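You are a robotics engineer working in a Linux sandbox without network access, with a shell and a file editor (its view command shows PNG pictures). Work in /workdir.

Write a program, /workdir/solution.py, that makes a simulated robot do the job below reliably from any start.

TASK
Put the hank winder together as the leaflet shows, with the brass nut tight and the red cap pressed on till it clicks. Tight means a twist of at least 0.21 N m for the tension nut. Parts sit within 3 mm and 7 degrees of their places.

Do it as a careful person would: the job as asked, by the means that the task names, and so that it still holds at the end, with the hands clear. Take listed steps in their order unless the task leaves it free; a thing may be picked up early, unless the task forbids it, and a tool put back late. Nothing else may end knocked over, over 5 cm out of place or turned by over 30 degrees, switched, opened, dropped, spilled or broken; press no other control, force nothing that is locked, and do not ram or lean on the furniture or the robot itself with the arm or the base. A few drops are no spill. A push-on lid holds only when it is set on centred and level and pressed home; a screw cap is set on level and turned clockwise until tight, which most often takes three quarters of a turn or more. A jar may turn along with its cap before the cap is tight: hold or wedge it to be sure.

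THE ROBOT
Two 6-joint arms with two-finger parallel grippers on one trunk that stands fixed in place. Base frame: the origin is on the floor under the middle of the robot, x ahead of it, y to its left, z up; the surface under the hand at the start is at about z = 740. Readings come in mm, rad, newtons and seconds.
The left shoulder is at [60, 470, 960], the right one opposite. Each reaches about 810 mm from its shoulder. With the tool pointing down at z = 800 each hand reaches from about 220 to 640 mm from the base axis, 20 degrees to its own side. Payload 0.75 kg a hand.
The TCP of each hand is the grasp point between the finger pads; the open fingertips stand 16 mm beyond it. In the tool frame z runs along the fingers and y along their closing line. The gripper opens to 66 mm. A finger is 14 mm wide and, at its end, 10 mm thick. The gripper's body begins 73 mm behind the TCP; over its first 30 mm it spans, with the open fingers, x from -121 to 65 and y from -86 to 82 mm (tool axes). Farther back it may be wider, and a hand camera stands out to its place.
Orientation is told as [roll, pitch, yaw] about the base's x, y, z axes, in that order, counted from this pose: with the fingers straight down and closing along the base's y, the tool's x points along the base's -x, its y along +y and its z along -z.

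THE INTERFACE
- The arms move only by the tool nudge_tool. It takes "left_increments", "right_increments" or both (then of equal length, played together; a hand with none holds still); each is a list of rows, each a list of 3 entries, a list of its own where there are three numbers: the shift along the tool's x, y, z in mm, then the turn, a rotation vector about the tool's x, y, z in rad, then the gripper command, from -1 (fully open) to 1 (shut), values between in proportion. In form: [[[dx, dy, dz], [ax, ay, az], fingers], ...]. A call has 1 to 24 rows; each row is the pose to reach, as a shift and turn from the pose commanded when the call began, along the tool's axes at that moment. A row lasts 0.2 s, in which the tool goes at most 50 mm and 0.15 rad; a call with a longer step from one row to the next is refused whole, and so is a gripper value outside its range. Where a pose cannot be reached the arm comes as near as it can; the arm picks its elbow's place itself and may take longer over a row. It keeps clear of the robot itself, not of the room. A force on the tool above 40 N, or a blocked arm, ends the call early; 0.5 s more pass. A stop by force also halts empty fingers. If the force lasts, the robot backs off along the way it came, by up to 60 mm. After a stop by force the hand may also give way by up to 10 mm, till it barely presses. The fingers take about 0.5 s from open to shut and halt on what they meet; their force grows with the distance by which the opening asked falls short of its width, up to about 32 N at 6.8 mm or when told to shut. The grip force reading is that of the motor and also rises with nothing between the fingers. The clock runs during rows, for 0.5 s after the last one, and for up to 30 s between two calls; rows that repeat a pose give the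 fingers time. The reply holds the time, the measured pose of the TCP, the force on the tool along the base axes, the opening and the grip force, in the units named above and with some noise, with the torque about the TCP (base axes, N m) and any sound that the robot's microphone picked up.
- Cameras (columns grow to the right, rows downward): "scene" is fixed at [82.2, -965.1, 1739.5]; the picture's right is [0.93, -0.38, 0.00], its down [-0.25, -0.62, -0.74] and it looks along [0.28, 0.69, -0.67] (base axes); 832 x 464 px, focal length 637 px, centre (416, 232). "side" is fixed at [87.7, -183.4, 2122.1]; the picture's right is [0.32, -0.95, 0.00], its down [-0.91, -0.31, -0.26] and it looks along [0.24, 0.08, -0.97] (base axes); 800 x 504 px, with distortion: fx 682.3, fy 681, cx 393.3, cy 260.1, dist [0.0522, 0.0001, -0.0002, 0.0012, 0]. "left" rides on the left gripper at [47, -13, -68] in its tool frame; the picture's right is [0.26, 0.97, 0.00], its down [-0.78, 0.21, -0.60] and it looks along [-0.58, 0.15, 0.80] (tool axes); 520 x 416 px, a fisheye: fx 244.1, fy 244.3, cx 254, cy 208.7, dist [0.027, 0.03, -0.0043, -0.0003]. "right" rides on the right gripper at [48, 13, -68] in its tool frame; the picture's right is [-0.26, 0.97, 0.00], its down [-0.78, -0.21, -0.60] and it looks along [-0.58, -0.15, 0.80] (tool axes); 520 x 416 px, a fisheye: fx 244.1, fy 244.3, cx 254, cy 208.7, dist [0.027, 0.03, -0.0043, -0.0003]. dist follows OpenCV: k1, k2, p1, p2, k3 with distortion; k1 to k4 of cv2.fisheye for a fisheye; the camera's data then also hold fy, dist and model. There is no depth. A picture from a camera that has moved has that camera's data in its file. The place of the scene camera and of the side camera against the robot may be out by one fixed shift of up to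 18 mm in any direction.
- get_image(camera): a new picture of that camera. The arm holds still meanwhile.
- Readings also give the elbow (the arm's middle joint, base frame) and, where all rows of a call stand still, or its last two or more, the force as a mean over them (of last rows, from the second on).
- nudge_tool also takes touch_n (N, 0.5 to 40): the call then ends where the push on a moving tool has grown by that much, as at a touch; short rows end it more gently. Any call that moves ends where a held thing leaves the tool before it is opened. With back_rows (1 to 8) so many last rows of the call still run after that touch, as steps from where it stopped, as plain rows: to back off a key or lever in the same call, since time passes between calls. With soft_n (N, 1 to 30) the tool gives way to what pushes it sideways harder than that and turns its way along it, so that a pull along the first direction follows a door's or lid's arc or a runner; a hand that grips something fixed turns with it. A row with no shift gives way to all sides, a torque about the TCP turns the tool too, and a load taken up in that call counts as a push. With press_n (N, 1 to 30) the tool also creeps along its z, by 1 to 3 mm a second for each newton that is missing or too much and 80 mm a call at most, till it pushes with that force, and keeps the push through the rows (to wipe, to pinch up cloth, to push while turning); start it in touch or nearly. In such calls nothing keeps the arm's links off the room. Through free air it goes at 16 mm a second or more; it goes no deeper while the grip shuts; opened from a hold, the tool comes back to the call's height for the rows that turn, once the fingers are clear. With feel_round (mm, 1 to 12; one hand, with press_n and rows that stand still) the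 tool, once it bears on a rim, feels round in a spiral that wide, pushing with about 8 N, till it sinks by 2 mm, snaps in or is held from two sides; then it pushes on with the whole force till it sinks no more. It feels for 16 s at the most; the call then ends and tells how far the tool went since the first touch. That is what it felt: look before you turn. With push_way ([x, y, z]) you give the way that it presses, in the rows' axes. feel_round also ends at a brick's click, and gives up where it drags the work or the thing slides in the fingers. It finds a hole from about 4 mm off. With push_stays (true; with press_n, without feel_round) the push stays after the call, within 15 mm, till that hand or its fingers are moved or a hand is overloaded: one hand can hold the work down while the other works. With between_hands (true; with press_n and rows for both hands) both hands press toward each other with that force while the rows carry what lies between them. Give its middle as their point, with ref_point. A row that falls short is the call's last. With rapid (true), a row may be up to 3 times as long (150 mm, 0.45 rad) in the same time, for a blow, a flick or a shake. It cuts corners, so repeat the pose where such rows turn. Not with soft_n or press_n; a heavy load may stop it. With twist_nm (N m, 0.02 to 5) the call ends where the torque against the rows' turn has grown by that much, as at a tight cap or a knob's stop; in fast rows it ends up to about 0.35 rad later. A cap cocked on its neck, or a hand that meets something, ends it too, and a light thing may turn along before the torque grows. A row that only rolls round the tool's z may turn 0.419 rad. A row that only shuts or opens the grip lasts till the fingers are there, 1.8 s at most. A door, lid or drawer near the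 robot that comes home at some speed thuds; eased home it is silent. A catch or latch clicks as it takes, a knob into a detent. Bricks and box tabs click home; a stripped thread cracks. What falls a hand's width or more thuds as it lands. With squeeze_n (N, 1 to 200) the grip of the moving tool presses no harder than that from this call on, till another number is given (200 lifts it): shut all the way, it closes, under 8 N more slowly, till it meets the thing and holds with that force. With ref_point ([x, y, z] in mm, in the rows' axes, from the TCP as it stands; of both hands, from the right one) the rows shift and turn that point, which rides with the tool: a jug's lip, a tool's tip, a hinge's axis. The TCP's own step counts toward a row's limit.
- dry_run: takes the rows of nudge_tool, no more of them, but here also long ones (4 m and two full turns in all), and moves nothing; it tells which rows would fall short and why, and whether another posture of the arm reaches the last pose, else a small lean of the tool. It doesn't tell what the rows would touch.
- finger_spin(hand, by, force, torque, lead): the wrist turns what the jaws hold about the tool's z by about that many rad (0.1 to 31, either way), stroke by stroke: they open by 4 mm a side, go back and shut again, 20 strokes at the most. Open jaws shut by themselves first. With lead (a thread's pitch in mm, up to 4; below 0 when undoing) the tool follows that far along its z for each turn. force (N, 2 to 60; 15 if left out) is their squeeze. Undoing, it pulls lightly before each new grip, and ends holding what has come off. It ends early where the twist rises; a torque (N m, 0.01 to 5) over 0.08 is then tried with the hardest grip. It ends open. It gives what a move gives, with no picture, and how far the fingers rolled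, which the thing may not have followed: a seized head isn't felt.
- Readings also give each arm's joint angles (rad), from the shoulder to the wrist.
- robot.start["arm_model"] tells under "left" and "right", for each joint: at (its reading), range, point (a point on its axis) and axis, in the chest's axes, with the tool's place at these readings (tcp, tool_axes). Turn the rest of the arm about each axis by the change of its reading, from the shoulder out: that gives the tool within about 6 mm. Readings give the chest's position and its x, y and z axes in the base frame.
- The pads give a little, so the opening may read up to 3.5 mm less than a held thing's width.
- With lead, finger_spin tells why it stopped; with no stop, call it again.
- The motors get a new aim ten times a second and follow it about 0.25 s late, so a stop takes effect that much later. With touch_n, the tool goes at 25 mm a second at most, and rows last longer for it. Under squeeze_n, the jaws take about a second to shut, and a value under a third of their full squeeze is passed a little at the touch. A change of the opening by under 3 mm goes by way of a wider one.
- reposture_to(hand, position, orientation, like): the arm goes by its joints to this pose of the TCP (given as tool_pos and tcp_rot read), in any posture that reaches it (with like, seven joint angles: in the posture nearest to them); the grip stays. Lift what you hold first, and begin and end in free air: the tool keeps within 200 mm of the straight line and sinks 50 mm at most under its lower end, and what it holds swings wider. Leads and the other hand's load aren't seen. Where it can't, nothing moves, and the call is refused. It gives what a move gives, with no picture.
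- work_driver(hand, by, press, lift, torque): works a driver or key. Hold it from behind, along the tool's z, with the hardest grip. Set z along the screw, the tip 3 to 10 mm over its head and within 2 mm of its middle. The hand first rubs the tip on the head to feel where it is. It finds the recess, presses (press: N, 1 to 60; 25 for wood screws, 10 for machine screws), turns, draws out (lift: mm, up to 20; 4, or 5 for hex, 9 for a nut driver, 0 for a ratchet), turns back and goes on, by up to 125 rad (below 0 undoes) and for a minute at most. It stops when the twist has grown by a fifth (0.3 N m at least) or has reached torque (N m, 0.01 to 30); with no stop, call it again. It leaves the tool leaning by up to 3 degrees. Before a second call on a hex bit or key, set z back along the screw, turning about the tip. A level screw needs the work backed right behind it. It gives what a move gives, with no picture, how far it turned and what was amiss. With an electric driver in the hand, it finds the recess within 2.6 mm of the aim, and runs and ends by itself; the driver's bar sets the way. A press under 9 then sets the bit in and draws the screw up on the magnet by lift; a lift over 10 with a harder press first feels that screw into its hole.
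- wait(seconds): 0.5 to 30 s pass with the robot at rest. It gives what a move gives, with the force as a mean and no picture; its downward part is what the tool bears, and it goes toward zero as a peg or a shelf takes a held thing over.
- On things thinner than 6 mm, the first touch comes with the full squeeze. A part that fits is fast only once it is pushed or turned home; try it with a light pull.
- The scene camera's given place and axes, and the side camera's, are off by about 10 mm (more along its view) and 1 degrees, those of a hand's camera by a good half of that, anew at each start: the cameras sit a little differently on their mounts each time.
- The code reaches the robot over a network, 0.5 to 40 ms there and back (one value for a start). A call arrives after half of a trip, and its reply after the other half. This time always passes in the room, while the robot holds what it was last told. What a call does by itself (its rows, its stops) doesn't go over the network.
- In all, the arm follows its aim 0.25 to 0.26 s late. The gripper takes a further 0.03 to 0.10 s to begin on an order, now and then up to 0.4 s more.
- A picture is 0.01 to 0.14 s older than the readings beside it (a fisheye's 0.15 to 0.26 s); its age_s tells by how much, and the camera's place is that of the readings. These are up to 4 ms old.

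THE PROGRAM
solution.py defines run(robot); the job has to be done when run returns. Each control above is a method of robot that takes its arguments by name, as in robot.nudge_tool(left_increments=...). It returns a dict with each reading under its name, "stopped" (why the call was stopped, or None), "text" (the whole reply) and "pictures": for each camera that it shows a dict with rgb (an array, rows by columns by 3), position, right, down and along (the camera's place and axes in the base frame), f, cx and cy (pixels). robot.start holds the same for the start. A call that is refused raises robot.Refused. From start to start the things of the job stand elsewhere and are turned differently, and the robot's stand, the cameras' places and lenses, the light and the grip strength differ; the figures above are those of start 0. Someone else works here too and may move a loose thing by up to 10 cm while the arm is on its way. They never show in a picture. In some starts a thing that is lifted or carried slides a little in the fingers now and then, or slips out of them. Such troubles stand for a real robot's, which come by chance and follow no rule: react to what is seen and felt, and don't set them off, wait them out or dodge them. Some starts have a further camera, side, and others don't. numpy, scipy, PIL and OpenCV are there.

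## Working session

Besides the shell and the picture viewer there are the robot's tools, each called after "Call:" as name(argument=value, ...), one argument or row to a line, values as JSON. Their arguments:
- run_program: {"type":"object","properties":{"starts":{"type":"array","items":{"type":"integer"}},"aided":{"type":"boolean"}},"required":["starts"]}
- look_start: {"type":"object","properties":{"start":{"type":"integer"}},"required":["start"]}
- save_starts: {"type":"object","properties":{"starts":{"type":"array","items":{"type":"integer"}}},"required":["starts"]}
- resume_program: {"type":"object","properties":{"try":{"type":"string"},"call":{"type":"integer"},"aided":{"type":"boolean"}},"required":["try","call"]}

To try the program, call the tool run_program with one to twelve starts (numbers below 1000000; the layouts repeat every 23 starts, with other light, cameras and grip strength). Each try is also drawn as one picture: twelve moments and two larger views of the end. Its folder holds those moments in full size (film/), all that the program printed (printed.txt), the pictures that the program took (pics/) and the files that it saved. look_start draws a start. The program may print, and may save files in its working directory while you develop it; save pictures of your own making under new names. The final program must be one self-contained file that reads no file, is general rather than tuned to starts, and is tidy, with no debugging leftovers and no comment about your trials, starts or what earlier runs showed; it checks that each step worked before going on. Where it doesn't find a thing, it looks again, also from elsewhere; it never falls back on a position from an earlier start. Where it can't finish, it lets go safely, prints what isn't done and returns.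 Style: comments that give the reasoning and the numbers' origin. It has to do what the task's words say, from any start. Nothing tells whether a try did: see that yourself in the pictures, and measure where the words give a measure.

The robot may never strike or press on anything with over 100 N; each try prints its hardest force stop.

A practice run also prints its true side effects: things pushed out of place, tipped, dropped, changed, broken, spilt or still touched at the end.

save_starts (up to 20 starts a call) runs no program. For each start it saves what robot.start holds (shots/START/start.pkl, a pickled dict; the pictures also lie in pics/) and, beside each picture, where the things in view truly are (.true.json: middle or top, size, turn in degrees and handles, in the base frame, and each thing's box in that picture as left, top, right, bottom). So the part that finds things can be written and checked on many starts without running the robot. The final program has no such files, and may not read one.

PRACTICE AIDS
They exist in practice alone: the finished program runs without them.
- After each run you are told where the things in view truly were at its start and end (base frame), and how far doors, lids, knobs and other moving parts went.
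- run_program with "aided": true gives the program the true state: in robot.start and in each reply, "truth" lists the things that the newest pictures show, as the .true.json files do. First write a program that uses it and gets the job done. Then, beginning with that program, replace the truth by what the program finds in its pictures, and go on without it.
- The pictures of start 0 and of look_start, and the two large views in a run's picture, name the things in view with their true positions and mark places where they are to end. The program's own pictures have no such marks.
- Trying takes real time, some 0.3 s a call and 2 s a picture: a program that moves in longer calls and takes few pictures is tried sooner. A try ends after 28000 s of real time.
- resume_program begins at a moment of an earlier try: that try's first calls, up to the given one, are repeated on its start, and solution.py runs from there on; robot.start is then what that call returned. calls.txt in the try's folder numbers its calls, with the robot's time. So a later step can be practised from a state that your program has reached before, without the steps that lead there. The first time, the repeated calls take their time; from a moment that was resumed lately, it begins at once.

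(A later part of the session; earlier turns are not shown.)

```bash
cd /workdir && head -c 29000 src/h_task.py
```

```text
# ------------------------------------------------------------------------------------------------ taking and leaving

class Handler(Worker):
    """Picks loose parts up and sets them down."""

    nut_tight = False

    def seat_of(self, part):
        """Each part rests on the one before it; the pegs go into the winding arm wherever that points."""
        shape, base, arm = part.shape, self.room.base, self.part(ARM)
        if shape is PEG:
            x = PEG_HOLE if part is self.part(PEG) else -PEG_HOLE
            T = arm.pose if arm.fitted else self.seat_of(arm).pose
            return Seat(T @ at((x, 0, ARM.height - PIN_LENGTH)) @ spins(PEG), PIN_LENGTH)
        tip, stack = next((tip, stack) for tip, stack in STACKS if shape in stack)
        z = BASE_TOP + sum(below.height for below in stack[:stack.index(shape)])
        z += NUT_THREAD if shape is NUT and not self.nut_tight else 0
        return Seat(base @ pose((shape is ARM) * 90 * DEG * Z, (tip[0], tip[1], z)) @ spins(shape), tip[2] - z)

    def part(self, shape):
        return next(part for part in self.room.parts if part.shape is shape)

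    def planner(self, part):
        return Planner(self.room, self.hands, part, self.seat_of(part))

    def in_the_way(self, part):
        """The loose part that keeps this one from being moved, and the places that it has to keep away from.

        The others are thought away, nearest first, until there is a way.
        """
        shoulder = min(SHOULDER.values(), key=lambda place: norm(place - part.middle))
        behind = part.middle + 70 * unit((shoulder - part.middle) * (1, 1, 0))
        others = sorted(self.room.loose(besides=part), key=lambda other: norm(other.middle - behind))
        poses = [other.pose for other in others]
        try:
            for other in others:
                other.pose = None
                move = self.planner(part).plan()
                if move:
                    return other, [behind, place_of(move.seat.pose)]
        finally:
            for other, T in zip(others, poses):
                other.pose = T
        part.lose(part.middle)
        raise Trouble(f"no way to take hold of it at {part.last_seen.round()}")

    def above(self, part, tool, height):
        """The tool pose drawn back until the fingertips are height over the top of the part."""
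        top = apply(part.pose, part.shape.solid)[:, 2].max()
        return at(max(top + height - apply(tool, TIPS)[2], height) * way_out(tool)) @ tool

    def lookout(self, part, tool):
        """The tool pose drawn back until the part can be seen whole, and the wide open gripper clears its neighbours."""
        poses = np.array([self.above(part, tool, height) for height in range(24, 90, 6)])
        gaps = self.room.heights().widened(6).gap(poses, np.vstack([BODY, gripper_fingers(OPEN)]))
        return poses[np.minimum(gaps, 5).argmax()]

    def approach(self, part, away_from=()):
        """Bring a hand above the part and look; give the move that takes it from where it is seen to be."""
        move = self.planner(part).plan(None, away_from)
        for _ in range(3):
            if move is None:
                break
            hand, before = move.hand, part.pose
            self.travel(hand, self.lookout(part, move.tool))
            self.notice(self.look(hand), part)
            # The tool follows the part's middle and tilt, but not the meaningless spin of a round one.
            shift = aligned(part.shape, part.pose, before) @ inv(before)
            move.tool = shift @ move.tool
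            cost = Space(self.room, part).costs(hand, move.tool[None], move.grasp.opening, picking=True)
            if norm(turn_of(shift)) < 8 * DEG and cost < np.inf:
                break
            move = self.planner(part).plan(hand, away_from)
        return move

    def notice(self, view, part):
        """Check that the part, and those round it, are still where they were.

        One picture may show little of a part, above all of polished steel, so in doubt it looks from other sides.
        """
        doubted = [other for other in self.room.loose(besides=part) if self.room.gone(other, view)]
        doubted += [] if self.confirm(part, view) else [part]
        for other in doubted:
            other.lose(other.middle)
        if doubted:
            self.search(doubted, doubted[-1].last_seen)
        moved = [other for other in doubted if other.pose is None or norm(other.middle - other.last_seen) > 8]
        if moved:
            raise Trouble("not where it was: " + ", ".join(other.shape.name for other in moved))

    def straddle(self, part, move):
        """Bring the open fingers down on either side of the part."""
        hand, out = move.hand, way_out(move.tool)
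        ready, close = self.above(part, move.tool, 8), at(7 * out) @ move.tool
        if norm(hand.miss(ready, BITE)[:2]) > 12 or angle(hand.tool[:3, 1], ready[:3, 1]) > 10 * DEG:
            self.travel(hand, self.lookout(part, move.tool))
        hand.opening = move.grasp.opening
        hand.go(ready)
        hand.settle(ready, BITE, 1.5)
        if hand.lower(close, BITE, 15, out) < 4:
            hand.steer(at(-2.5 * out) @ close, BITE, True)
        hand.lower(move.tool, BITE, 3, out)
        miss = hand.miss(move.tool, BITE)
        if miss[2] > 4 or norm(miss[:2]) > 4:
            hand.go(self.lookout(part, hand.tool))
            raise Trouble("the fingers are held up")

    def take(self, part, move):
        hand, shape = move.hand, part.shape
        part.failed.append(move.tool)  # until it is lifted
        self.straddle(part, move)
        hand.grip(0, squeeze_n=200)
        self.calibration.loosen(BOARD, 0.7)
        # The opening reads about 1 mm less than the width held.
        if not move.grasp.width - 4 < hand.width < (2 * shape.radius if shape.round else move.grasp.width) + 2:
            width = hand.width
            hand.grip(min(max(move.grasp.opening, width + 10), OPEN))
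            hand.go(self.lookout(part, hand.tool))
            part.lose(part.middle)
            raise Trouble(f"the fingers closed to {width} mm, not to its {move.grasp.width} mm")
        hand.load, part.pose = Load(part, move.grasp, move.tool), None
        hand.go(at(30 * Z) @ hand.tool, 7)  # straight up, out of any cup or holder
        part.failed.clear()

    def drag(self, part):
        """Draw a part that no grasp reaches nearer, with the shut fingers on it. False if there is no way to."""
        move = self.planner(part).pull()
        if move:
            self.travel(move.hand, self.lookout(part, move.tool))
            self.notice(self.look(move.hand), part)
            move = self.planner(part).pull()
        if move is None:
            return False
        hand, pressed = move.hand, at(-5 * Z) @ move.tool  # with 5 to 10 N; the pads hold better than the table does
        self.travel(hand, self.lookout(part, move.tool))
        hand.grip(0, squeeze_n=10)
        hand.settle(at(8 * Z) @ move.tool, TIPS, 1)
        hand.lower(pressed, TIPS, 3)
        hand.play(hand.line(move.seat.pose @ inv(part.pose) @ pressed, 5, pressed), pressing=True)
        hand.go(at(30 * Z) @ hand.tool)
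        hand.grip(OPEN)
        part.lose(apply(move.seat.pose, part.shape.middle))
        return True

    def measure(self, load, view):
        """A part's pose in the fingers, or None. They centre it and line it up, but it may slide or tilt between them.

        One picture tells depth and tilt poorly, so a pose far from the last one has to fit clearly better.
        """
        def fit(xs, zs, tilts, shift, tilt):
            x, z, tilts = grid(xs, zs, tilts).T
            guesses = at(BITE + np.c_[x, 0 * x, z]) @ about(Y, tilts * DEG) @ at(-BITE) @ load.pose
            return Fit(load.part.shape, [view], view.tool @ guesses, (4, 3, 2, 1.2, 0.8),
                       (shift, 0.5, shift, 0.015, tilt, 0.015), view.tool)

        best = fit((0, 2, -2), (0, 2, -2), [0], 1.5, 0.025)
        if best.quality < 0.6:
            far = fit(range(-14, 15, 7), range(-7, 22, 7), range(-75, 76, 15), 6, 0.3)
            best = far if far.score > 1.25 * max(best.score, 0) + 3 else best
        return aligned(load.part.shape, inv(view.tool) @ best.pose, load.pose) if best.good else None

    def hover(self, hand, seat):
        """Carry the load to above its seat and measure it there. Gives the pose in which it is to be let go."""
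        load = hand.load
        for attempt in range(4):
            tools = at(3 * Z) @ seat.poses @ load.tool
            costs = Space(self.room, load.part).costs(hand, tools, load.opening, seat.depth + 20, near=True)
            if costs.min() == np.inf:
                raise Trouble("as it lies in the fingers, it cannot be put there")
            before, choice = load.pose, costs.argmin()
            self.travel(hand, at((seat.depth + 20) * Z) @ tools[choice])
            view = self.look_at_base(hand, 0.7) if seat.final else self.look(hand)
            seen = self.measure(load, view)
            load.pose = before if seen is None else seen
            if seat.final:
                if BASE not in view.edges and attempt == 0:
                    self.find_plates()
                    seen = None
                elif load.part.shape is PEG:
                    self.follow_arm([view])
                seat = self.seat_of(load.part)
            if seen is not None and norm(turn_of(seen @ inv(before))) < 5 * DEG:
                break
        return seat.poses[choice]

    def follow_arm(self, views):
        """The fitted winding arm is free to turn on its spindle. False if the pictures do not show where it points."""
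        arm = self.part(ARM)
        guesses = np.concatenate([[arm.pose], self.seat_of(arm).pose @ about(Z, np.arange(-90, 90, 5) * DEG)])
        fit = Fit(BAR, views, guesses, (4, 3, 2, 1.2, 0.8), (0.3, 0.3, 0.1, 0.001, 0.001, 0.2))
        seen = fit.quality > 0.33 and fit.edges > 15  # by its edges alone, as cap and pegs hide much of its blue
        if seen:
            arm.pose = aligned(ARM, fit.pose, arm.pose)
        for part in self.room.parts:
            if part.shape is PEG and part.fitted:
                part.pose = self.seat_of(part).pose
        return seen

    def let_go(self, hand):
        load, hand.load = hand.load, None
        load.part.pose, load.part.views = hand.tool @ load.pose, []
        hand.grip(load.opening)
        hand.go(self.lookout(load.part, hand.tool), 9)
        hand.grip(OPEN)

    def set_down(self, hand, seat):
        """A part that is pressed on the board drags it along, and standing pegs topple. Heights are good to 1.5 mm,
        so a squat part is let go 2 mm up; only a tall one is taken down till it touches."""
        load = hand.load
        tool, height = self.hover(hand, seat) @ load.tool, -1.5 if load.part.shape in (PEG, GUIDE) else 2
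        hand.go(at(11 * Z) @ tool)
        if hand.lower(at(height * Z) @ tool, BITE, 2.5) + height > 7:
            hand.go(at(30 * Z) @ hand.tool)
            raise Trouble("something lies on the spot where it was to be set down")
        self.let_go(hand)
        self.notice(self.look(hand), load.part)

    def put_aside(self, hand):
        """After trouble: set down what the hand still holds, on a free spot or else where it came from."""
        tried = []
        for last in (False, False, True):
            load = hand.load
            if not hand.holding:
                break
            try:
                move = Move() if last else self.planner(load.part).relay([Move(0, hand, load)], Move(), tried)
                tried += [place_of(move.seat.pose)] if move.seat else []
                self.set_down(hand, move.seat or Seat(load.origin[None]))
            except Trouble as trouble:
                print(f"Setting the {load.part.shape.name} aside: {trouble}.")
        if hand.holding:
            bottom = apply(hand.tool @ hand.load.pose, hand.load.part.shape.solid)[:, 2].min()
            hand.lower(at((TABLE - bottom) * Z) @ hand.tool, BITE, 4)
            self.let_go(hand)
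        if hand.load:  # it has slipped out, somewhere near here
            hand.load.part.lose(np.r_[place_of(hand.tool)[:2], BOARD_TOP])
            hand.load = None
            hand.grip(OPEN)


# ------------------------------------------------------------------------------------------------ the job

# A part goes on if it is within about 1.5 mm. Where it does not, these offsets are tried, with a picture before each ring.
TAPS = [np.vstack([0 * X, radius * spokes(count, 0.3 * count)]) for radius, count in ((1.4, 6), (2.8, 9), (4.2, 13))]
STROKE = 2.7  # how far the wrist rolls to either side
NUT_TWIST = 0.21  # N m, as the task asks
ARM_PLAY = 1.3 * DEG  # the pegs are 65 mm out on the winding arm, so this puts them 1.5 mm off their places


class Assembler(Handler):
    def seated(self, part, T):
        """Whether a measured pose is the seat's, as far as a picture tells. A part on its spindle cannot be off sideways,
        and one that has missed it or hangs on its tip is 5 mm or more too high."""
        seat = self.seat_of(part).pose
        error = inv(seat) @ aligned(part.shape, T, seat)
        return norm(error[:2, 3]) < 5.5 and -6 < error[2, 3] < 5 and angle(axis_of(error), Z) < 12 * DEG

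    def enter(self, hand, tool, depth, offsets):
        """Tap until the part sinks over its spindle or into its hole. Gives the tool pose that then has it seated."""
        mouth, probe = place_of(hand.load.pose), min(depth + 2, 9)
        for offset in offsets:
            entry = at(offset + depth * Z) @ tool
            if hand.miss(entry, mouth)[2] < 10:
                hand.go(at(15 * Z) @ entry)
            hand.settle(at(6 * Z) @ entry, mouth, 0.35)
            # The heights are good to about 2 mm, and a chamfer takes up 1 mm more.
            if hand.lower(at(-probe * Z) @ entry, mouth, 2.5) < probe - min(depth - 2.2, 6):
                return at(hand.miss(entry, mouth) * (1, 1, 0) + offset) @ tool
        return None

    def insert(self, hand):
        """Bring the load to its seat, and see that it is there and has not just slid or tilted in the fingers."""
        load = hand.load
        # A tap beside a peg's hole turns the winding arm a little, so there it looks before each one.
        for offsets in np.vstack(TAPS[:2])[:, None] if load.part.shape is PEG else TAPS:
            seat = self.seat_of(load.part)
            target = self.hover(hand, seat)
            tool = self.enter(hand, target @ load.tool, seat.depth, offsets)
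            if tool is not None:
                mouth = place_of(load.pose)
                if seat.depth > 25 and hand.lower(at(7 * Z) @ tool, mouth, 12) < 7:
                    hand.steer(at(4 * Z) @ tool, mouth, True)
                hand.lower(tool, mouth, 3)
                if load.part.shape is CAP:
                    self.press(hand, tool, mouth)
                    if self.cap_holds:
                        return
                seen = self.measure(load, self.look_at_base(hand, 1.5))
                load.pose = load.pose if seen is None else seen
                if self.seated(load.part, hand.tool @ load.pose):
                    return
            hand.go(at(15 * Z) @ hand.tool, 5)
            self.calibration.loosen(BASE, 2)
        raise Trouble("it does not go on")

    @property
    def cap_holds(self):
        """It snaps as it goes home, and pops if it comes off again."""
        return [sound for sound in self.sounds if sound in ("snap", "click", "pop")][-1:] in (["snap"], ["click"])

    def press(self, hand, tool, point):
        """Push harder and harder until the cap is heard; that takes about 10 N, and 14 mm make up to 30 N."""
        for depth in np.arange(2, 15, 2):
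            if self.cap_holds or not hand.steer(at(-depth * Z) @ tool, point, True, pressing=True):
                break
        hand.play([hand.q] * 2, pressing=True)

    def press_with_fingertips(self, cap):
        hand = self.right
        tools = self.seat_of(cap).poses @ at(CAP.height * Z) @ POINTING_DOWN @ at(-TIPS)
        tool = tools[Space(self.room, cap).costs(hand, tools, 0).argmin()]
        self.travel(hand, at(30 * Z) @ tool)
        hand.grip(0, squeeze_n=10)
        hand.settle(at(8 * Z) @ tool, TIPS, 1)
        hand.lower(tool, TIPS, 3)
        self.press(hand, tool, TIPS)
        hand.go(at(30 * Z) @ tool)
        hand.grip(OPEN)

    def screw_down(self, nut):
        """Turn the nut clockwise stroke by stroke; it runs freely for some six turns of 1.25 mm."""
        hand, (_, _, width, _, _) = self.right, HOLDS[NUT][0]
        # At this height the fingertips stay 6 mm clear of the cone, and the nut's rim is on the broad part of the pads.
        tools = self.seat_of(nut).poses @ at((17.5 - (not self.nut_tight) * NUT_THREAD) * Z) @ POINTING_DOWN
        tool = tools[abs(hand.joints_for(tools)[:, 5] + STROKE - 0.2).argmin()]
        self.travel(hand, self.above(nut, tool, 24))
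        self.look_at_base(hand, 0.7)
        centre = np.r_[place_of(self.seat_of(nut).pose)[:2], tool[2, 3]]
        hand.opening = width + 14
        free, stiff = [0.05], False  # the twists of free strokes; the wrist's own friction reads as about that much
        for _ in range(20):
            # Once the nut stops, the pads roll along it and take the hand up to 10 mm aside; so it centres anew.
            hand.settle(frame(hand.tool[:3, 0], -Z, centre), 11 * Z, 1.5)
            hand.roll(-STROKE - hand.q[5], 0.4)
            hand.settle(frame(hand.tool[:3, 0], -Z, centre), 11 * Z, 0.7)
            hand.grip(0, squeeze_n=200 if stiff else 9)
            if abs(hand.width - width) > 4:
                break
            if stiff:
                twist = self.tighten(hand) - np.clip(np.median(free), 0, 0.1)
                self.nut_tight, stiff = twist > 1.3 * NUT_TWIST, twist > 0.3 * NUT_TWIST
            else:
                # Under this light grip the pads slip at about 0.15 N m, so the stop on twist may not come.
                stiff = not hand.roll(2 * STROKE, 0.35, twist_nm=0.15) or self.twist(hand) > 0.17
                free += [] if stiff else [self.twist(hand)]
            if self.nut_tight or hand.width < width - 10:
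                break
            hand.grip(width + 14)
        hand.grip(min(hand.width, width) + 14)
        hand.go(self.above(nut, hand.tool, 24), 9)
        hand.grip(OPEN)
        view = self.check_base(hand)
        if self.nut_tight and not self.seen_seated(nut, [view]):
            self.nut_tight = False
            raise Trouble("the nut has jammed before it is down on the cone")

    def twist(self, hand):
        """The clockwise twist that the hand gives, with the wrist's own friction in it."""
        return hand.reading[hand.side + "_torque"][2]

    def tighten(self, hand):
        """Go on in small steps with the full grip, until the twist is well over what is asked, or does not come, or
        the nut begins to leave the pads. Gives the twist; one reading is off by up to 0.1 N m, so five are averaged."""
        twists, width = [0.0] * 5, hand.width
        for step in range(30):
            hand.roll(0.02, 0.03)
            twists.append(self.twist(hand))
            twist = np.mean(twists[-5:])
            if twist > 1.8 * NUT_TWIST or step > 8 and twist < 0.5 * NUT_TWIST or hand.width < width - 1.5:
                break
        return twist

    def seen_seated(self, part, views):
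        """Whether the part is seen in its seat. Before it says no, it looks from two more sides."""
        shape, views = part.shape, list(views)
        for more in (True, True, False):
            if shape is PEG:
                self.follow_arm(views)
            seat = self.seat_of(part).pose
            guesses = np.concatenate([at(height * Z) @ slid(shape, seat) for height in (0, 7, 14)])
            fit = Fit(shape, views, guesses, (4, 3, 2, 1.2), (2, 2, 3, 0.1, 0.1, 0.2))
            if fit.good and self.seated(part, fit.pose):
                return True
            if more:
                views += self.look_round(apply(seat, shape.middle), 90, 1, views)
        return False

    def search_winder(self, part):
        """A part that is nowhere on the table may have come to rest on its spindle or beside it."""
        seat = self.seat_of(part)
        views = self.look_round(place_of(seat.pose) + seat.depth * Z, 120, 3)
        guesses = [at(np.outer(np.arange(0, seat.depth + 8, 7), Z)) @ seat.pose]
        guesses += [resting_poses(part.shape, place_of(seat.pose) + offset) for offset in 18 * spokes(5)]
        fit = Fit(part.shape, views, np.concatenate(guesses))
        if fit.good and fit.quality > 0.42:
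            part.pose, part.views = fit.pose, views

    def locate(self, part):
        """Find a part that is missing. A half hidden one fits only weakly, so the second round asks for less."""
        for least in (SURE, 0):
            views = self.search([part], part.last_seen)
            if part.pose is None:
                self.search_winder(part)
            self.room.find([part], views, least)
        return part.pose is not None

    def fit_on(self, hand):
        part = hand.load.part
        self.insert(hand)
        self.let_go(hand)
        view = self.check_base(hand)
        if not self.seen_seated(part, [view]):
            part.lose(part.middle)
            raise Trouble("it is not seen in its place")
        part.pose, part.fitted = self.seat_of(part).pose, True
        if part.shape is ARM:
            self.follow_arm([view])

    def install(self, part):
        """Find the part, take it, if need be by way of a free spot, and put it on; after trouble, begin again."""
        for _ in range(12):
            try:
                if not self.locate(part):
                    break
                if self.seated(part, part.pose):
                    part.pose, part.fitted = self.seat_of(part).pose, True
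                    return
                moving, move = part, self.approach(part)
                if move is None and part.shape is ARM and self.drag(part):
                    continue
                if move is None:
                    moving, places = self.in_the_way(part)
                    move = self.approach(moving, places)
                if move is None:
                    raise Trouble(f"the {moving.shape.name} is in its way")
                self.take(moving, move)
                if not move.seat.final:
                    self.set_down(move.hand, move.seat)
                    continue
                self.fit_on(move.hand)
                return
            except Trouble as trouble:
                print(f"The {part.shape.name}: {trouble}.")
                for hand in self.hands:
                    self.put_aside(hand)
                self.find_plates()
        raise Trouble(f"the {part.shape.name} could not be {'found' if part.pose is None else 'put on'}")

    def make_fast(self):
        """Tighten the nut and press the cap home, once they are on; a push on the winding arm can lever the cap off again."""
        for _ in range(3):
            try:
                if self.part(NUT).fitted and not self.nut_tight:
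                    self.screw_down(self.part(NUT))
                if self.part(CAP).fitted and not self.cap_holds:
                    self.press_with_fingertips(self.part(CAP))
            except Trouble as trouble:
                print(f"Making the nut and the cap fast: {trouble}.")

    def arm_turn(self):
        """How far the fitted winding arm is turned out of line with the base."""
        seat = self.seat_of(self.part(ARM)).pose
        return turn_of(inv(seat) @ self.part(ARM).pose)[2]

    def straighten(self):
        """Shut the fingers on an end of the winding arm where that should be, which turns it into line.

        The open fingers take in 10 degrees at a time. What one go has missed by, the next one allows for.
        """
        arm, bias = self.part(ARM), 0
        grasps = [[Grasp(ARM, (x, 9, OPEN, 0, 0), lean * DEG) for lean in (0, 15, -15)] for x in (70, -70)]
        for _ in range(12):
            aim = np.clip(0, self.arm_turn() - 10 * DEG, self.arm_turn() + 10 * DEG)
            moves = self.planner(arm).picks(self.seat_of(arm).pose @ about(Z, aim - bias), grasps)
            if abs(self.arm_turn()) < ARM_PLAY or not moves:
                break
            hand, tool = moves[0].hand, moves[0].tool
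            self.travel(hand, self.lookout(arm, tool))
            self.straddle(arm, moves[0])
            hand.settle(tool, BITE, 0.3)
            for force in (12, 20):  # the fingers may halt at the first touch
                hand.grip(0, squeeze_n=force)
            hand.grip(OPEN)
            hand.go(at(75 * Z) @ tool)
            if not self.follow_arm([self.check_base(hand)]):
                break
            bias += 0.6 * np.clip(self.arm_turn() - aim, -2 * DEG, 2 * DEG) * (aim == 0)

    def inspect(self):
        """Look at the whole winder from two sides and put right what has shifted. False if it has to look again."""
        self.calibration.loosen(BASE, 2)
        views = self.look_round(apply(self.room.base, np.array([0, -10, 800.0])), 130)
        self.room.map_fixtures()
        arm_seen = self.follow_arm(views)
        # The nut and the cap keep the parts under them in place.
        missing = [part for part in self.room.parts if part.shape in (GUIDE, CAP, PEG) and not self.seen_seated(part, views)]
        for part in missing:
            part.lose(part.middle)
        if missing or not arm_seen:
            return False
        if abs(self.arm_turn()) > ARM_PLAY + 0.3 * DEG:  # two looks differ by about that much
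            self.straighten()
            return False
        return True

    def assemble(self):
        self.survey()
        for _ in range(4):
            for part in self.room.parts:
                if not part.fitted:
                    self.install(part)
                    self.make_fast()
            if self.inspect():
                break
            self.make_fast()
        else:
            raise Trouble("the last check of the winder keeps failing")
        if not self.nut_tight or not self.cap_holds:
            raise Trouble("the cap has not clicked" if self.nut_tight else "the nut has not come tight")


def run(robot):
    job = Assembler(robot)
    try:
        job.assemble()
        print("The winder is put together.")
    except Trouble as trouble:
        missing = [part.shape.name for part in job.room.parts if not part.fitted]
        print(f"Not done: {trouble}. Not on the winder: {', '.join(missing) or 'nothing'}.")
    for hand in job.hands:
        try:
            job.rest(hand)
        except Trouble as trouble:
            print(f"The {hand.side} hand is not back at rest: {trouble}.")
```

```bash
cd /workdir && tail -c +29001 src/h_task.py; cat dbg.py; cat lay.py; cat ed.py
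```

```text
import pickle,time,traceback,builtins
np.set_printoptions(precision=1,suppress=True,linewidth=170)
LIMIT=2600; import resource
LOG=[]; CALLS=[]; EXTRA={'calls':CALLS}; NOW={'t':0,'n':0}; JOB=[]
_say=open('say.txt','w'); _tr=open('trace.txt','w')
def say(*a): builtins.print('%d %.0f'%(NOW['n'],NOW['t']),*a,file=_say,flush=True)
def print(*a,**k):
    if 'file' not in k: say('PRINT',*a)
    if 'file' in k or re.match('The winder is|Not done|CRASH|pics',str(a[0])): builtins.print(*a,**k)
_look=Hand.look
def look(self):
    v=_look(self); d={k:getattr(v,k) for k in('q','width','focal','centre','dist','read_mount','white')}; d.update(png=cv2.imencode('.jpg',v.raw,[cv2.IMWRITE_JPEG_QUALITY,99,cv2.IMWRITE_JPEG_SAMPLING_FACTOR,cv2.IMWRITE_JPEG_SAMPLING_FACTOR_444])[1],side=self.side,tag=EXTRA.get('tag',''),truth=self.reading.get('truth'),time=self.reading['time'],state=self.calibration.state.copy(),load=self.load and (self.load.part.shape.name,self.load.tool,self.load.pose),call=NOW['n'],parts=[(p.pose,p.fitted) for p in JOB[0].room.parts]); v.n=len(LOG); v.log=d; LOG.append(d); return v
Hand.look=look
def save(job): r=job.room; EXTRA['room']=(r.leaflet,r.near_edge,r.left_edge); pickle.dump((LOG,job.calibration.state,EXTRA),open('log.pkl','wb'))
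def deg(a): return np.round(np.degrees(a),1)
def desc(T,shape): return '%s %s tilt %.0f'%(shape.name,apply(T,shape.middle).round(1),np.degrees(angle(axis_of(T),Z))) if T is not None else shape.name+' NONE'
class Spy:
    def __init__(s,r): s.r=r; s.start=r.start; s.Refused=r.Refused
    def __getattr__(s,name):
        def call(**k):
            o=getattr(s.r,name)(**k); NOW['n']+=1
            if name=='get_image':
                if 'heard' in o.get('text',''): say('! image heard')
                return o
            if o['time']>LIMIT: raise SystemError('time limit')
            NOW['t']=o['time']; side=k.get('hand') or ('left' if 'left_increments' in k else 'right')
            rows=k.get(side+'_increments',[]); extra=[l for l in o['text'].split('\n') if not re.match(r'(left_|right_|time|chest|\w+ joints allow|stops so far)',l)]
            print(NOW['n'],'%.1f'%o['time'],side[0],len(rows),{a:b for a,b in k.items() if 'incr' not in a} or '',np.array(o[side+'_tool_pos']),'F',np.array(o[side+'_ft_force']),'w',o[side+'_width'],'q',np.array2string(np.array(o[side+'_joint angles'])[[0,1,3,4,5,6]],precision=2),' '.join(extra)[:300],file=_tr,flush=True)
            if o['stopped'] or 'heard' in o['text'] or 'out of reach' in o['text']: say('!',side[0],re.sub(r'stopped in row|\(\w+ hand\)|\(the readings.*?\)|; the commanded.*?one','',' '.join(extra))[:120])
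            return o
        return call
def wrap(cls,name,after=None,before=None):
    f=getattr(cls,name)
    def g(self,*a,**k):
        b=before(self,*a,**k) if before else None; n=NOW['n']; r=f(self,*a,**k)
        if after: after(self,r,b,NOW['n']-n,*a,**k)
        return r
    setattr(cls,name,g)
F=lambda h:np.array(h.reading[h.side+'_ft_force'])
wrap(Worker,'__init__',lambda s,*a:JOB.append(s))
wrap(Worker,'survey',lambda s,*a:say('survey',len(LOG),'leaflet',s.room.leaflet is not None and place_of(s.room.leaflet),'missing',[p.shape.name for p in s.room.parts if p.pose is None]))
wrap(Worker,'search',lambda s,r,b,n,parts,*a:n and say('search',len(LOG),[desc(p.pose,p.shape) for p in parts]))
wrap(Worker,'find_plates',lambda s,*a:say('plates',s.calibration.state[30:]))
wrap(Worker,'look_at_base',lambda s,r,b,*a:(BASE not in r.edges or norm(s.calibration.state[33:35]-b[33:35])>1) and say('base',r.n,BASE in r.edges,(s.calibration.state-b)[33:]*(1,1,57.3)),lambda s,*a:s.calibration.state.copy())
wrap(Handler,'take',lambda s,r,b,n,p,m:say('took w',m.hand.width),lambda s,p,m:say('MOVE',len(LOG)-1,desc(p.pose,p.shape),m.hand.side[0],'lean %.0f z %.0f'%(np.degrees(np.arctan2(-m.grasp.tool[0,2]-m.grasp.tool[1,2],-m.grasp.tool[2,2])),apply(m.grasp.tool,BITE)[2]),'cost %.1f'%m.cost,'final' if m.seat.final else 'relay tilt %.0f'%np.degrees(angle(axis_of(m.seat.pose),Z))))
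wrap(Handler,'drag',lambda s,r,*a:say('DRAG',r))
wrap(Handler,'straddle',lambda s,r,b,n,p,m:say(' miss',m.hand.miss(m.tool,BITE)))
def _m(s,r,b,n,l,v):
    v.log['seen']=r; v.log['by']=_caller()
    if r is None: return say(' inhand',v.n,'NONE')
    d=r@inv(l.pose); e=place_of(v.tool@r-s.seat_of(l.part).pose); say(' inhand',v.n,apply(d,BITE)-BITE,'tilt',deg(turn_of(d)[1]),'err %s'%e if norm(e)<15 else '')
wrap(Handler,'measure',_m)
import inspect as _i
def _caller(): return _i.currentframe().f_back.f_back.f_back.f_code.co_name
wrap(Hand,'lower',lambda h,r,b,n,g,p,step,*a:_caller()!='straddle' and say('  lower',_caller(),step,'from',b,'to',h.miss(g,p),'F %.0f'%F(h)[2]),lambda h,g,p,*a:h.miss(g,p))
wrap(Assembler,'seen_seated',lambda s,r,b,n,p,v:say('SEEN' if r else 'NOT SEEN',p.shape.name,v[0].n,'+%d'%n if n else ''))
wrap(Assembler,'enter',lambda s,r,b,n,h,*a:say(' enter',r is not None,'calls',n,'fr',h.friction))
wrap(Assembler,'seated',lambda s,r,b,n,p,T:_caller()=='insert' and say(' held',len(LOG)-1,place_of(T-s.seat_of(p).pose),'' if r else 'DOUBT'))
wrap(Assembler,'search_winder',lambda s,r,b,n,p:say('on winder',len(LOG),desc(p.pose,p.shape)))
wrap(Assembler,'press_with_fingertips',lambda s,*a:say('FINGERTIPS',s.cap_holds))
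TW=[]
wrap(Assembler,'twist',lambda s,r,*a:TW.append(round(r*100)))
wrap(Assembler,'screw_down',lambda s,*a:(say('screw',s.nut_tight,TW),TW.clear()))
wrap(Assembler,'tighten',lambda s,r,b,n,h:TW.append('=%.2f w %.1f %.1f'%(r,b,h.width)),lambda s,h:(TW.append('T'),h.width)[1])
wrap(Assembler,'press',lambda s,r,b,n,h,t,p:say(' press',n,s.cap_holds,h.miss(t,p)))
wrap(Assembler,'straighten',lambda s,*a:say('STRAIGHTENED'))
wrap(Handler,'follow_arm',lambda s,r,*a:say(' arm' if r else ' ARM UNSEEN',deg(turn_of(inv(s.seat_of(s.part(ARM)).pose)@s.part(ARM).pose)[2]),place_of(inv(s.seat_of(s.part(ARM)).pose)@s.part(ARM).pose)))
_run=run
def run(robot):
    try: _run(Spy(robot))
    except Exception: say(traceback.format_exc()); print('CRASH')
    finally:
        save(JOB[0]); print('pics',len(LOG),'cpu %.0f'%time.process_time(),'mem',resource.getrusage(0).ru_maxrss//1024,'fitted',sum(p.fitted for p in JOB[0].room.parts))
from mc import *
import glob,re
runs={}
for f in sorted(glob.glob('runs/01[5-9]_start*/log.pkl')): runs[int(re.search(r'start(\d+)',f)[1])%23]=f.split('/')[1]
for k in eval(sys.argv[1]):
    L=pickle.load(open(f'runs/{runs[k]}/log.pkl','rb'))[0]; n=next(n for n,d in enumerate(L) if all(T is not None for T,_ in d['parts'])); del L
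    job,V=scene(runs[k],n); del V
    print(k,end=' '); bad,_=play(job,True)
    if bad: print('   BAD',bad)
    sys.stdout.flush()
def rep(fn,*pairs):
    p='/workdir/'+fn; s=open(p).read()
    for a,b in zip(pairs[::2],pairs[1::2]):
        assert s.count(a)==1,(fn,s.count(a),a[:70]); s=s.replace(a,b)
    open(p,'w').write(s)
```

```bash
cd /workdir && cat mc.py && (time python lay.py "range(0,12)" > /tmp/lay_a0.txt 2>&1) 2>&1 | grep real & cd /workdir && python lay.py "range(12,23)" > /tmp/lay_b0.txt 2>&1; wait; cat /tmp/lay_a0.txt /tmp/lay_b0.txt | cut -c1-260
```

```text
from t30 import *
def make(seed):
    r=np.random.default_rng(seed); cal=Calibration(); hs={s:FakeHand(s,cal) for s in SHOULDER}
    bx=460+r.choice([0,0,0,0,-50,50]); by=-265+r.choice([0,0,0,-100,100,50,-50])
    cal.state[30:]=bx+10+r.normal()*8,by+360+r.normal()*5,r.normal()*.015,bx,by,0
    job=Assembler.__new__(Assembler); job.calibration=cal; job.room=room=Room(cal)
    room.leaflet=pose(r.uniform(-13,13)*DEG*Z,(bx+r.uniform(210,300),by+r.uniform(40,290),TABLE)); room.near_edge=bx-177; room.left_edge=by+572
    job.hands=[hs['right'],hs['left']]; job.right,job.left=job.hands
    for h in job.hands: h.q=np.array([0,-.47,2.1,0,1.5,0])
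    room.map_fixtures()
    for k in (6,4,1,0,2,3,5,7,8,9):
        p=room.parts[k]; s=p.shape
        if s is GUIDE: p.pose=room.board@pose(90*DEG*Z,(90,-125,749)); continue
        H=room.heights(); W=H.widened(1)
        while True:
            xy=place_of(room.board)[:2]+(r.uniform(-190,200),r.uniform(-222,205))
            lying=r.random()<{BUSH:.5,PEG:.5,CAP:.3,NUT:.1,SPOOL:.1}.get(s,0)
            T=about(Z,r.uniform(0,6.3))@about(Y,lying*(84 if s is PEG else 90)*DEG)@at(-s.middle)
            level=749 if np.all(abs(apply(inv(room.board),np.r_[xy,0])[:2])<BOARD.half-3) else 740
            T=at(np.r_[xy,level-apply(T,s.solid)[:,2].min()])@T; P=apply(T,s.solid)
            if W.gap(T[None],s.solid)[0]>-.3 and room.on_table(np.r_[xy,0][None])[0] and (apply(inv(room.leaflet),P)[:,0]<-25).all() and min(norm(xy-S[:2]) for S in SHOULDER.values())<690: break
        p.pose=T
    return job
def why(job,p):
    pl=job.planner(p); sp=pl.space; shape=p.shape; T=p.pose; o=''
    if shape.round: T=frame(Z+1e-3*X,axis_of(T),place_of(T))
    poses=np.concatenate([side@spins(shape) for side in([T,flipped(shape,T)] if shape.reversible else [T])])
    if shape is ARM: poses=np.concatenate([poses @ at(shape.middle) @ about(X, skew * DEG) @ at(-shape.middle) for skew in (0,7, -7, 14, -14, 21, -21)])
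    for h in job.hands:
        n=np.zeros(5,int)
        for row in pl.grasps:
            t=(poses@np.array([g.tool for g in row])[:,None]).reshape(-1,4,4); g=row[0]
            t=t[axis_of(t)[:,2]<-np.cos(63*DEG)]
            t=t[room_to_limits(h.joints_for(t))>0]; n[0]+=len(t)
            t=t[room_to_limits(h.joints_for(at(60*Z)@t))>0]; n[1]+=len(t)
            t=t[sp.tight.gap(t,gripper_fingers(g.opening))>1]; n[2]+=len(t)
            t=t[sp.tight.gap(at(25*way_out(t))@t,gripper_fingers(g.opening))>1]; n[3]+=len(t)
            t=t[sp.body.gap(t,BODY)>2]; n[4]+=len(t)
        o+=' %s%s'%(h.side[0],n.tolist())
    return o+' picks %d'%len(pl.picks(p.pose,pl.grasps))
def play(job,verbose=False):
    out=[];bad=[]
    for p in job.room.parts:
        o=p.shape.name[-5:]+':'; done=False
        for k in range(6):
            m=job.planner(p).plan(); q=p
            if m is None and p.shape is ARM:
                t=time.time(); d=job.planner(p).pull()
                if d: o+='PULL%s%s(%.1f,%.0fs) '%(d.hand.side[0],place_of(d.seat.pose-p.pose).round(),d.cost,time.time()-t); p.pose=d.seat.pose; continue
            if m is None:
                T=p.pose
                try: q,spot=job.in_the_way(p)
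                except Trouble: p.pose=T; break
                m=job.planner(q).plan(None,spot); o+='[%s]'%q.shape.name[-5:]
                if m is None: break
            o+='%s%.0f(%.1f)'%(m.hand.side[0],np.degrees(m.grasp.lean),m.cost); q.pose=m.seat.pose
            if m.seat.final: done=True; break
            tl=np.degrees(angle(axis_of(q.pose),Z)); o+='>%d,%d/%.0f '%(*q.middle[:2],tl)
            if tl<30: q.pose=at(np.r_[q.middle[:2],apply(q.pose,q.shape.solid)[:,2].min()])@(about(Z,np.arctan2(q.pose[1,0],q.pose[0,0])))
        if not done:
            c=p.middle; bad.append('%d %s board%s leaf %.0f reach %.0f/%.0f tilt %.0f yaw %.0f'%(job.room.parts.index(p),o,apply(inv(job.room.board),c).round().astype(int).tolist(),apply(inv(job.room.leaflet),c)[0],*[norm((c-SHOULDER[s])[:2]) for s in('right','left')],np.degrees(angle(axis_of(p.pose),Z)),np.degrees(np.arctan2(*(p.pose[1::-1,0] if p.shape is ARM else p.pose[1::-1,2]))))+why(job,p))
        p.pose=job.seat_of(p).pose; p.fitted=True; job.nut_tight=job.room.parts[3].fitted; out.append(o)
    if verbose: print(' | '.join(out))
    return bad,sum(o.count('>') for o in out)
if __name__=='__main__':
    n=0;f=0;R=[]
    for seed in eval(sys.argv[1]):
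        t=time.time(); bad,relays=play(make(seed),len(sys.argv)>2); n+=1; f+=bool(bad); R.append(relays)
        if bad: print(seed,*bad,sep='\n   ' if len(bad)>1 else ' ',flush=True)
    print(f,'of',n,'relays',np.mean(R),'cpu',time.process_time())
real	1m16.189s
0 asher:l0(2.5)>356,-5/0 r5(0.1) | spool:r-50(5.5)>420,-117/0 r0(0.0) | cone:r0(0.0) | nut:l-20(2.3)>348,-5/0 r0(0.0) | guide:r-15(0.9) | bush:l0(2.0)>348,-5/0 r0(0.0) | g arm:l-30(4.4)>420,-109/0 r0(0.1) | d cap:r-10(0.4) | peg:r0(0.0) | peg:l0(2.0)>348,2/0 r
1 asher:r5(0.3) | spool:l-45(3.9)>344,-145/0 r0(0.0) | cone:l-20(3.3)>344,14/8 r0(0.0) | nut:l0(2.0)>344,6/0 r0(0.0) | guide:r40(3.4)>344,-49/0 r0(0.0) | bush:l50(5.0)>416,-41/8 r0(0.0) | g arm:l-5(2.6)>408,6/0 r-10(0.5) | d cap:l-25(2.8)>400,-25/0 r0(0.0) | p
2 asher:r5(0.6) | spool:l-20(2.3)>431,-44/0 r0(0.0) | cone:r30(4.8)>343,-124/0 r0(0.0) | nut:r-20(1.5) | guide:r45(4.0)>359,-44/0 r0(0.0) | bush:l0(2.0)>359,3/0 r0(0.0) | g arm:l-20(3.2)>343,-140/0 r0(0.1) | d cap:r-15(1.2) | peg:l-20(2.3)>359,-44/0 r0(0.0) | 
3 asher:r5(0.2) | spool:l-15(2.2)>355,-87/0 r0(0.0) | cone:l-40(5.8)>363,-119/0 r0(0.0) | nut:l0(2.0)>363,-7/0 r0(0.0) | guide:l-35(3.2)>363,-111/0 r0(0.0) | bush:l-70(14.5)>363,0/16 r0(0.0) | g arm:l-25(3.1)>363,-119/0 r0(0.1) | d cap:r-10(0.6) | peg:r-35(3.3
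4 asher:r5(0.1) | spool:l-15(2.2)>418,-32/0 r0(0.0) | cone:l-15(2.8)>346,15/0 r0(0.0) | nut:l5(2.0)>346,7/0 r0(0.0) | guide:r40(3.5)>346,-48/0 r0(0.0) | bush:r50(4.9)>346,-48/8 r0(0.0) | g arm:PULLl[-19.   6.   0.](3.6,0s) r-40(5.5)>346,-208/0 r0(0.1) | d cap:
5 asher:l0(2.5)>351,1/0 r5(0.1) | spool:r-25(2.5) | cone:l0(2.0)>351,-6/0 r0(0.0) | nut:r0(0.0) | guide:r-15(0.9) | bush:r50(5.1)>351,-38/8 r0(0.0) | g arm:r-15(2.4) | d cap:r-125(13.8)>351,65/90 l45(4.6)>351,9/8 r0(0.0) | peg:l-35(2.9)>439,-70/0 r0(0.0) | peg
6 asher:r-15(2.2) | spool:l-50(5.2)>453,-54/0 r-5(0.1) | cone:l0(2.5)>389,-14/8 r0(0.0) | nut:l-10(2.1)>389,-38/0 r0(0.0) | guide:r-50(5.0)>397,-38/0 r0(0.0) | bush:l-20(2.3)>397,-38/0 r0(0.0) | g arm:l-35(4.4)>397,-198/0 r0(0.1) | d cap:r45(4.4)>389,-46/8 r0(
7 asher:r5(0.3) | spool:l-15(2.2)>414,-36/0 r0(0.0) | cone:l-45(5.5)>414,-44/8 r0(0.0) | nut:l-10(2.1)>358,-52/0 r0(0.0) | guide:r40(3.4)>342,-28/0 r0(0.0) | bush:r-5(0.1) | g arm:l-25(4.3)>414,-4/0 r-5(0.1) | d cap:r-5(0.3) | peg:r0(0.0) | peg:l0(2.0)>342,-4/
8 asher:r45(6.6)>346,-154/8 r5(0.1) | spool:l-35(3.1)>418,-50/0 r0(0.0) | cone:r0(0.0) | nut:r5(2.1) | guide:r-10(0.5) | bush:r0(0.0) | g arm:r-20(3.2) | d cap:r55(5.1)>338,-82/16 r0(0.0) | peg:r-10(0.4) | peg:l0(2.0)>338,-2/0 r0(0.0)
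9 asher:r-15(2.4) | spool:l-5(2.4)>343,-32/0 r-5(0.1) | cone:l-30(5.7)>343,-88/0 r-5(0.7) | nut:l50(5.4)>343,39/16 r-5(0.1) | guide:l-30(2.8)>351,-72/0 r0(0.0) | bush:l-5(2.0)>343,-32/0 r0(0.0) | g arm:l-20(4.1)>343,-112/0 r0(0.1) | d cap:l40(4.4)>343,-32/8 r0
10 asher:l0(2.6)>303,31/0 r5(0.1) | spool:l-25(2.5)>415,-32/0 r0(0.0) | cone:[peg]l-5(2.0)>295,31/0 l-15(3.2)>423,-32/0 r0(0.0) | nut:r0(0.0) | guide:r-5(0.1) | bush:r-15(1.1) | g arm:r-10(2.4) | d cap:l-5(2.0)>383,-24/0 r0(0.0) | peg:r0(0.0) | peg:r0(0.0)
11 asher:r5(0.1) | spool:l-35(3.0)>467,-81/0 r0(0.0) | cone:r-15(1.9) | nut:r5(0.1) | guide:r-10(0.9) | bush:r15(2.3) | g arm:r-20(2.2) | d cap:r25(3.1) | peg:r0(0.0) | peg:l-20(2.3)>339,-57/0 r0(0.0)
12 asher:r5(0.2) | spool:l-20(2.4)>440,-54/0 r0(0.0) | cone:r10(1.5) | nut:l0(2.0)>376,1/0 r0(0.0) | guide:r40(4.0)>376,-54/0 r0(0.0) | bush:l-25(2.6)>376,-38/0 r0(0.0) | g arm:r0(0.1) | d cap:l0(2.0)>368,1/0 r0(0.0) | peg:r-20(1.5) | peg:l0(2.0)>368,1/0 r0(0.
13 asher:l-5(2.9)>402,-4/0 r5(0.2) | spool:l-15(2.2)>418,-36/0 r0(0.0) | cone:r-15(1.9) | nut:r0(0.0) | guide:r35(3.2)>338,-148/0 r0(0.0) | bush:l50(5.0)>410,-52/8 r0(0.0) | g arm:l-25(4.8)>338,-148/0 r0(0.1) | d cap:r-5(0.1) | peg:l35(3.1)>338,11/0 r0(0.0) | 
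14 asher:l0(3.3)>351,42/0 r-5(0.6) | spool:l-5(2.5)>367,-29/0 r-5(0.2) | cone:l-15(4.0)>343,-69/0 r-5(0.7) | nut:r-5(0.1) | guide:l-25(2.5)>351,-69/0 r0(0.0) | bush:l0(2.0)>343,-29/0 r0(0.0) | g arm:l-10(2.3)>351,-69/0 r0(0.1) | d cap:l-150(12.3)>343,34/105 l5
15 asher:r5(0.1) | spool:l-5(2.0)>341,3/0 r0(0.0) | cone:l0(2.0)>293,35/0 r0(0.0) | nut:r-25(2.4) | guide:r-5(0.1) | bush:r0(0.0) | g arm:l-5(2.2)>349,-28/0 r0(0.1) | d cap:l-15(2.2)>349,-12/0 r0(0.0) | peg:r-20(1.6) | peg:r0(0.0)
16 asher:r5(0.3) | spool:l-25(2.8)>459,-48/0 r-5(0.1) | cone:l-15(2.9)>419,-40/0 r0(0.0) | nut:r-40(4.3)>411,-40/0 r0(0.0) | guide:r-35(3.2)>411,-40/0 r0(0.0) | bush:r20(1.7) | g arm:l-35(5.1)>363,-216/0 r0(0.1) | d cap:l-15(2.2)>411,-40/0 r0(0.0) | peg:l-10(2
17 asher:r15(2.3) | spool:l0(2.1)>367,3/0 r0(0.0) | cone:l-5(2.6)>359,-4/0 r0(0.0) | nut:l0(2.0)>359,-4/0 r0(0.0) | guide:l-30(2.8)>295,-76/0 r0(0.0) | bush:l-15(2.2)>335,-12/0 r0(0.0) | g arm:l-20(2.9)>303,-116/0 r0(0.1) | d cap:r-15(0.9) | peg:l0(2.0)>351,-4
18 asher:r-15(2.1) | spool:l-5(2.8)>422,26/0 r-10(0.8) | cone:r0(0.0) | nut:l0(2.0)>342,10/0 r0(0.0) | guide:r40(3.3)>342,-61/0 r0(0.0) | bush:l-15(2.2)>342,-45/0 r0(0.0) | g arm:l5(3.8)>406,10/0 r-10(0.5) | d cap:l-15(2.2)>342,-61/0 r0(0.0) | peg:l-15(2.2)>34
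19 asher:r-10(1.5) | spool:l-15(2.2)>360,7/0 r0(0.0) | cone:l0(2.0)>368,0/0 r0(0.0) | nut:l-30(2.8)>296,-120/0 r0(0.0) | guide:l-20(2.3)>360,0/0 r0(0.0) | bush:r0(0.0) | g arm:l0(2.5)>360,55/0 r-10(0.4) | d cap:r-10(0.4) | peg:l5(2.0)>312,-8/0 r0(0.0) | peg:l-
20 asher:l0(2.5)>356,4/0 r5(0.1) | spool:l-15(2.3)>420,-43/0 r0(0.0) | cone:r-35(6.5)>348,12/0 r0(0.0) | nut:l0(2.0)>348,4/0 r0(0.0) | guide:r-30(2.7)>348,4/0 r0(0.0) | bush:l0(2.0)>356,4/0 r0(0.0) | g arm:l-20(3.2)>412,4/0 r-10(0.5) | d cap:l-35(3.2)>412,-43/
21 asher:r5(0.7) | spool:l-10(2.6)>418,-16/0 r-5(0.1) | cone:l0(2.3)>346,15/0 r0(0.0) | nut:l10(2.6)>346,7/0 r0(0.0) | guide:r-35(3.1)>346,0/0 r0(0.0) | bush:r-15(1.5) | g arm:PULLl[ -8. 160.   0.](2.8,2s) l-35(5.1)>410,7/0 r-10(0.5) | d cap:r0(0.0) | peg:r-10
22 asher:r5(0.2) | spool:l-30(2.8)>411,-103/0 r0(0.0) | cone:l0(2.0)>347,16/0 r0(0.0) | nut:r0(0.0) | guide:r20(2.0) | bush:l50(5.0)>387,-47/8 r0(0.0) | g arm:l-15(2.7)>419,-39/0 r0(0.1) | d cap:r-15(1.6) | peg:l-125(18.5)>355,40/90 l-50(4.4)>347,0/0 r0(0.0) |
```

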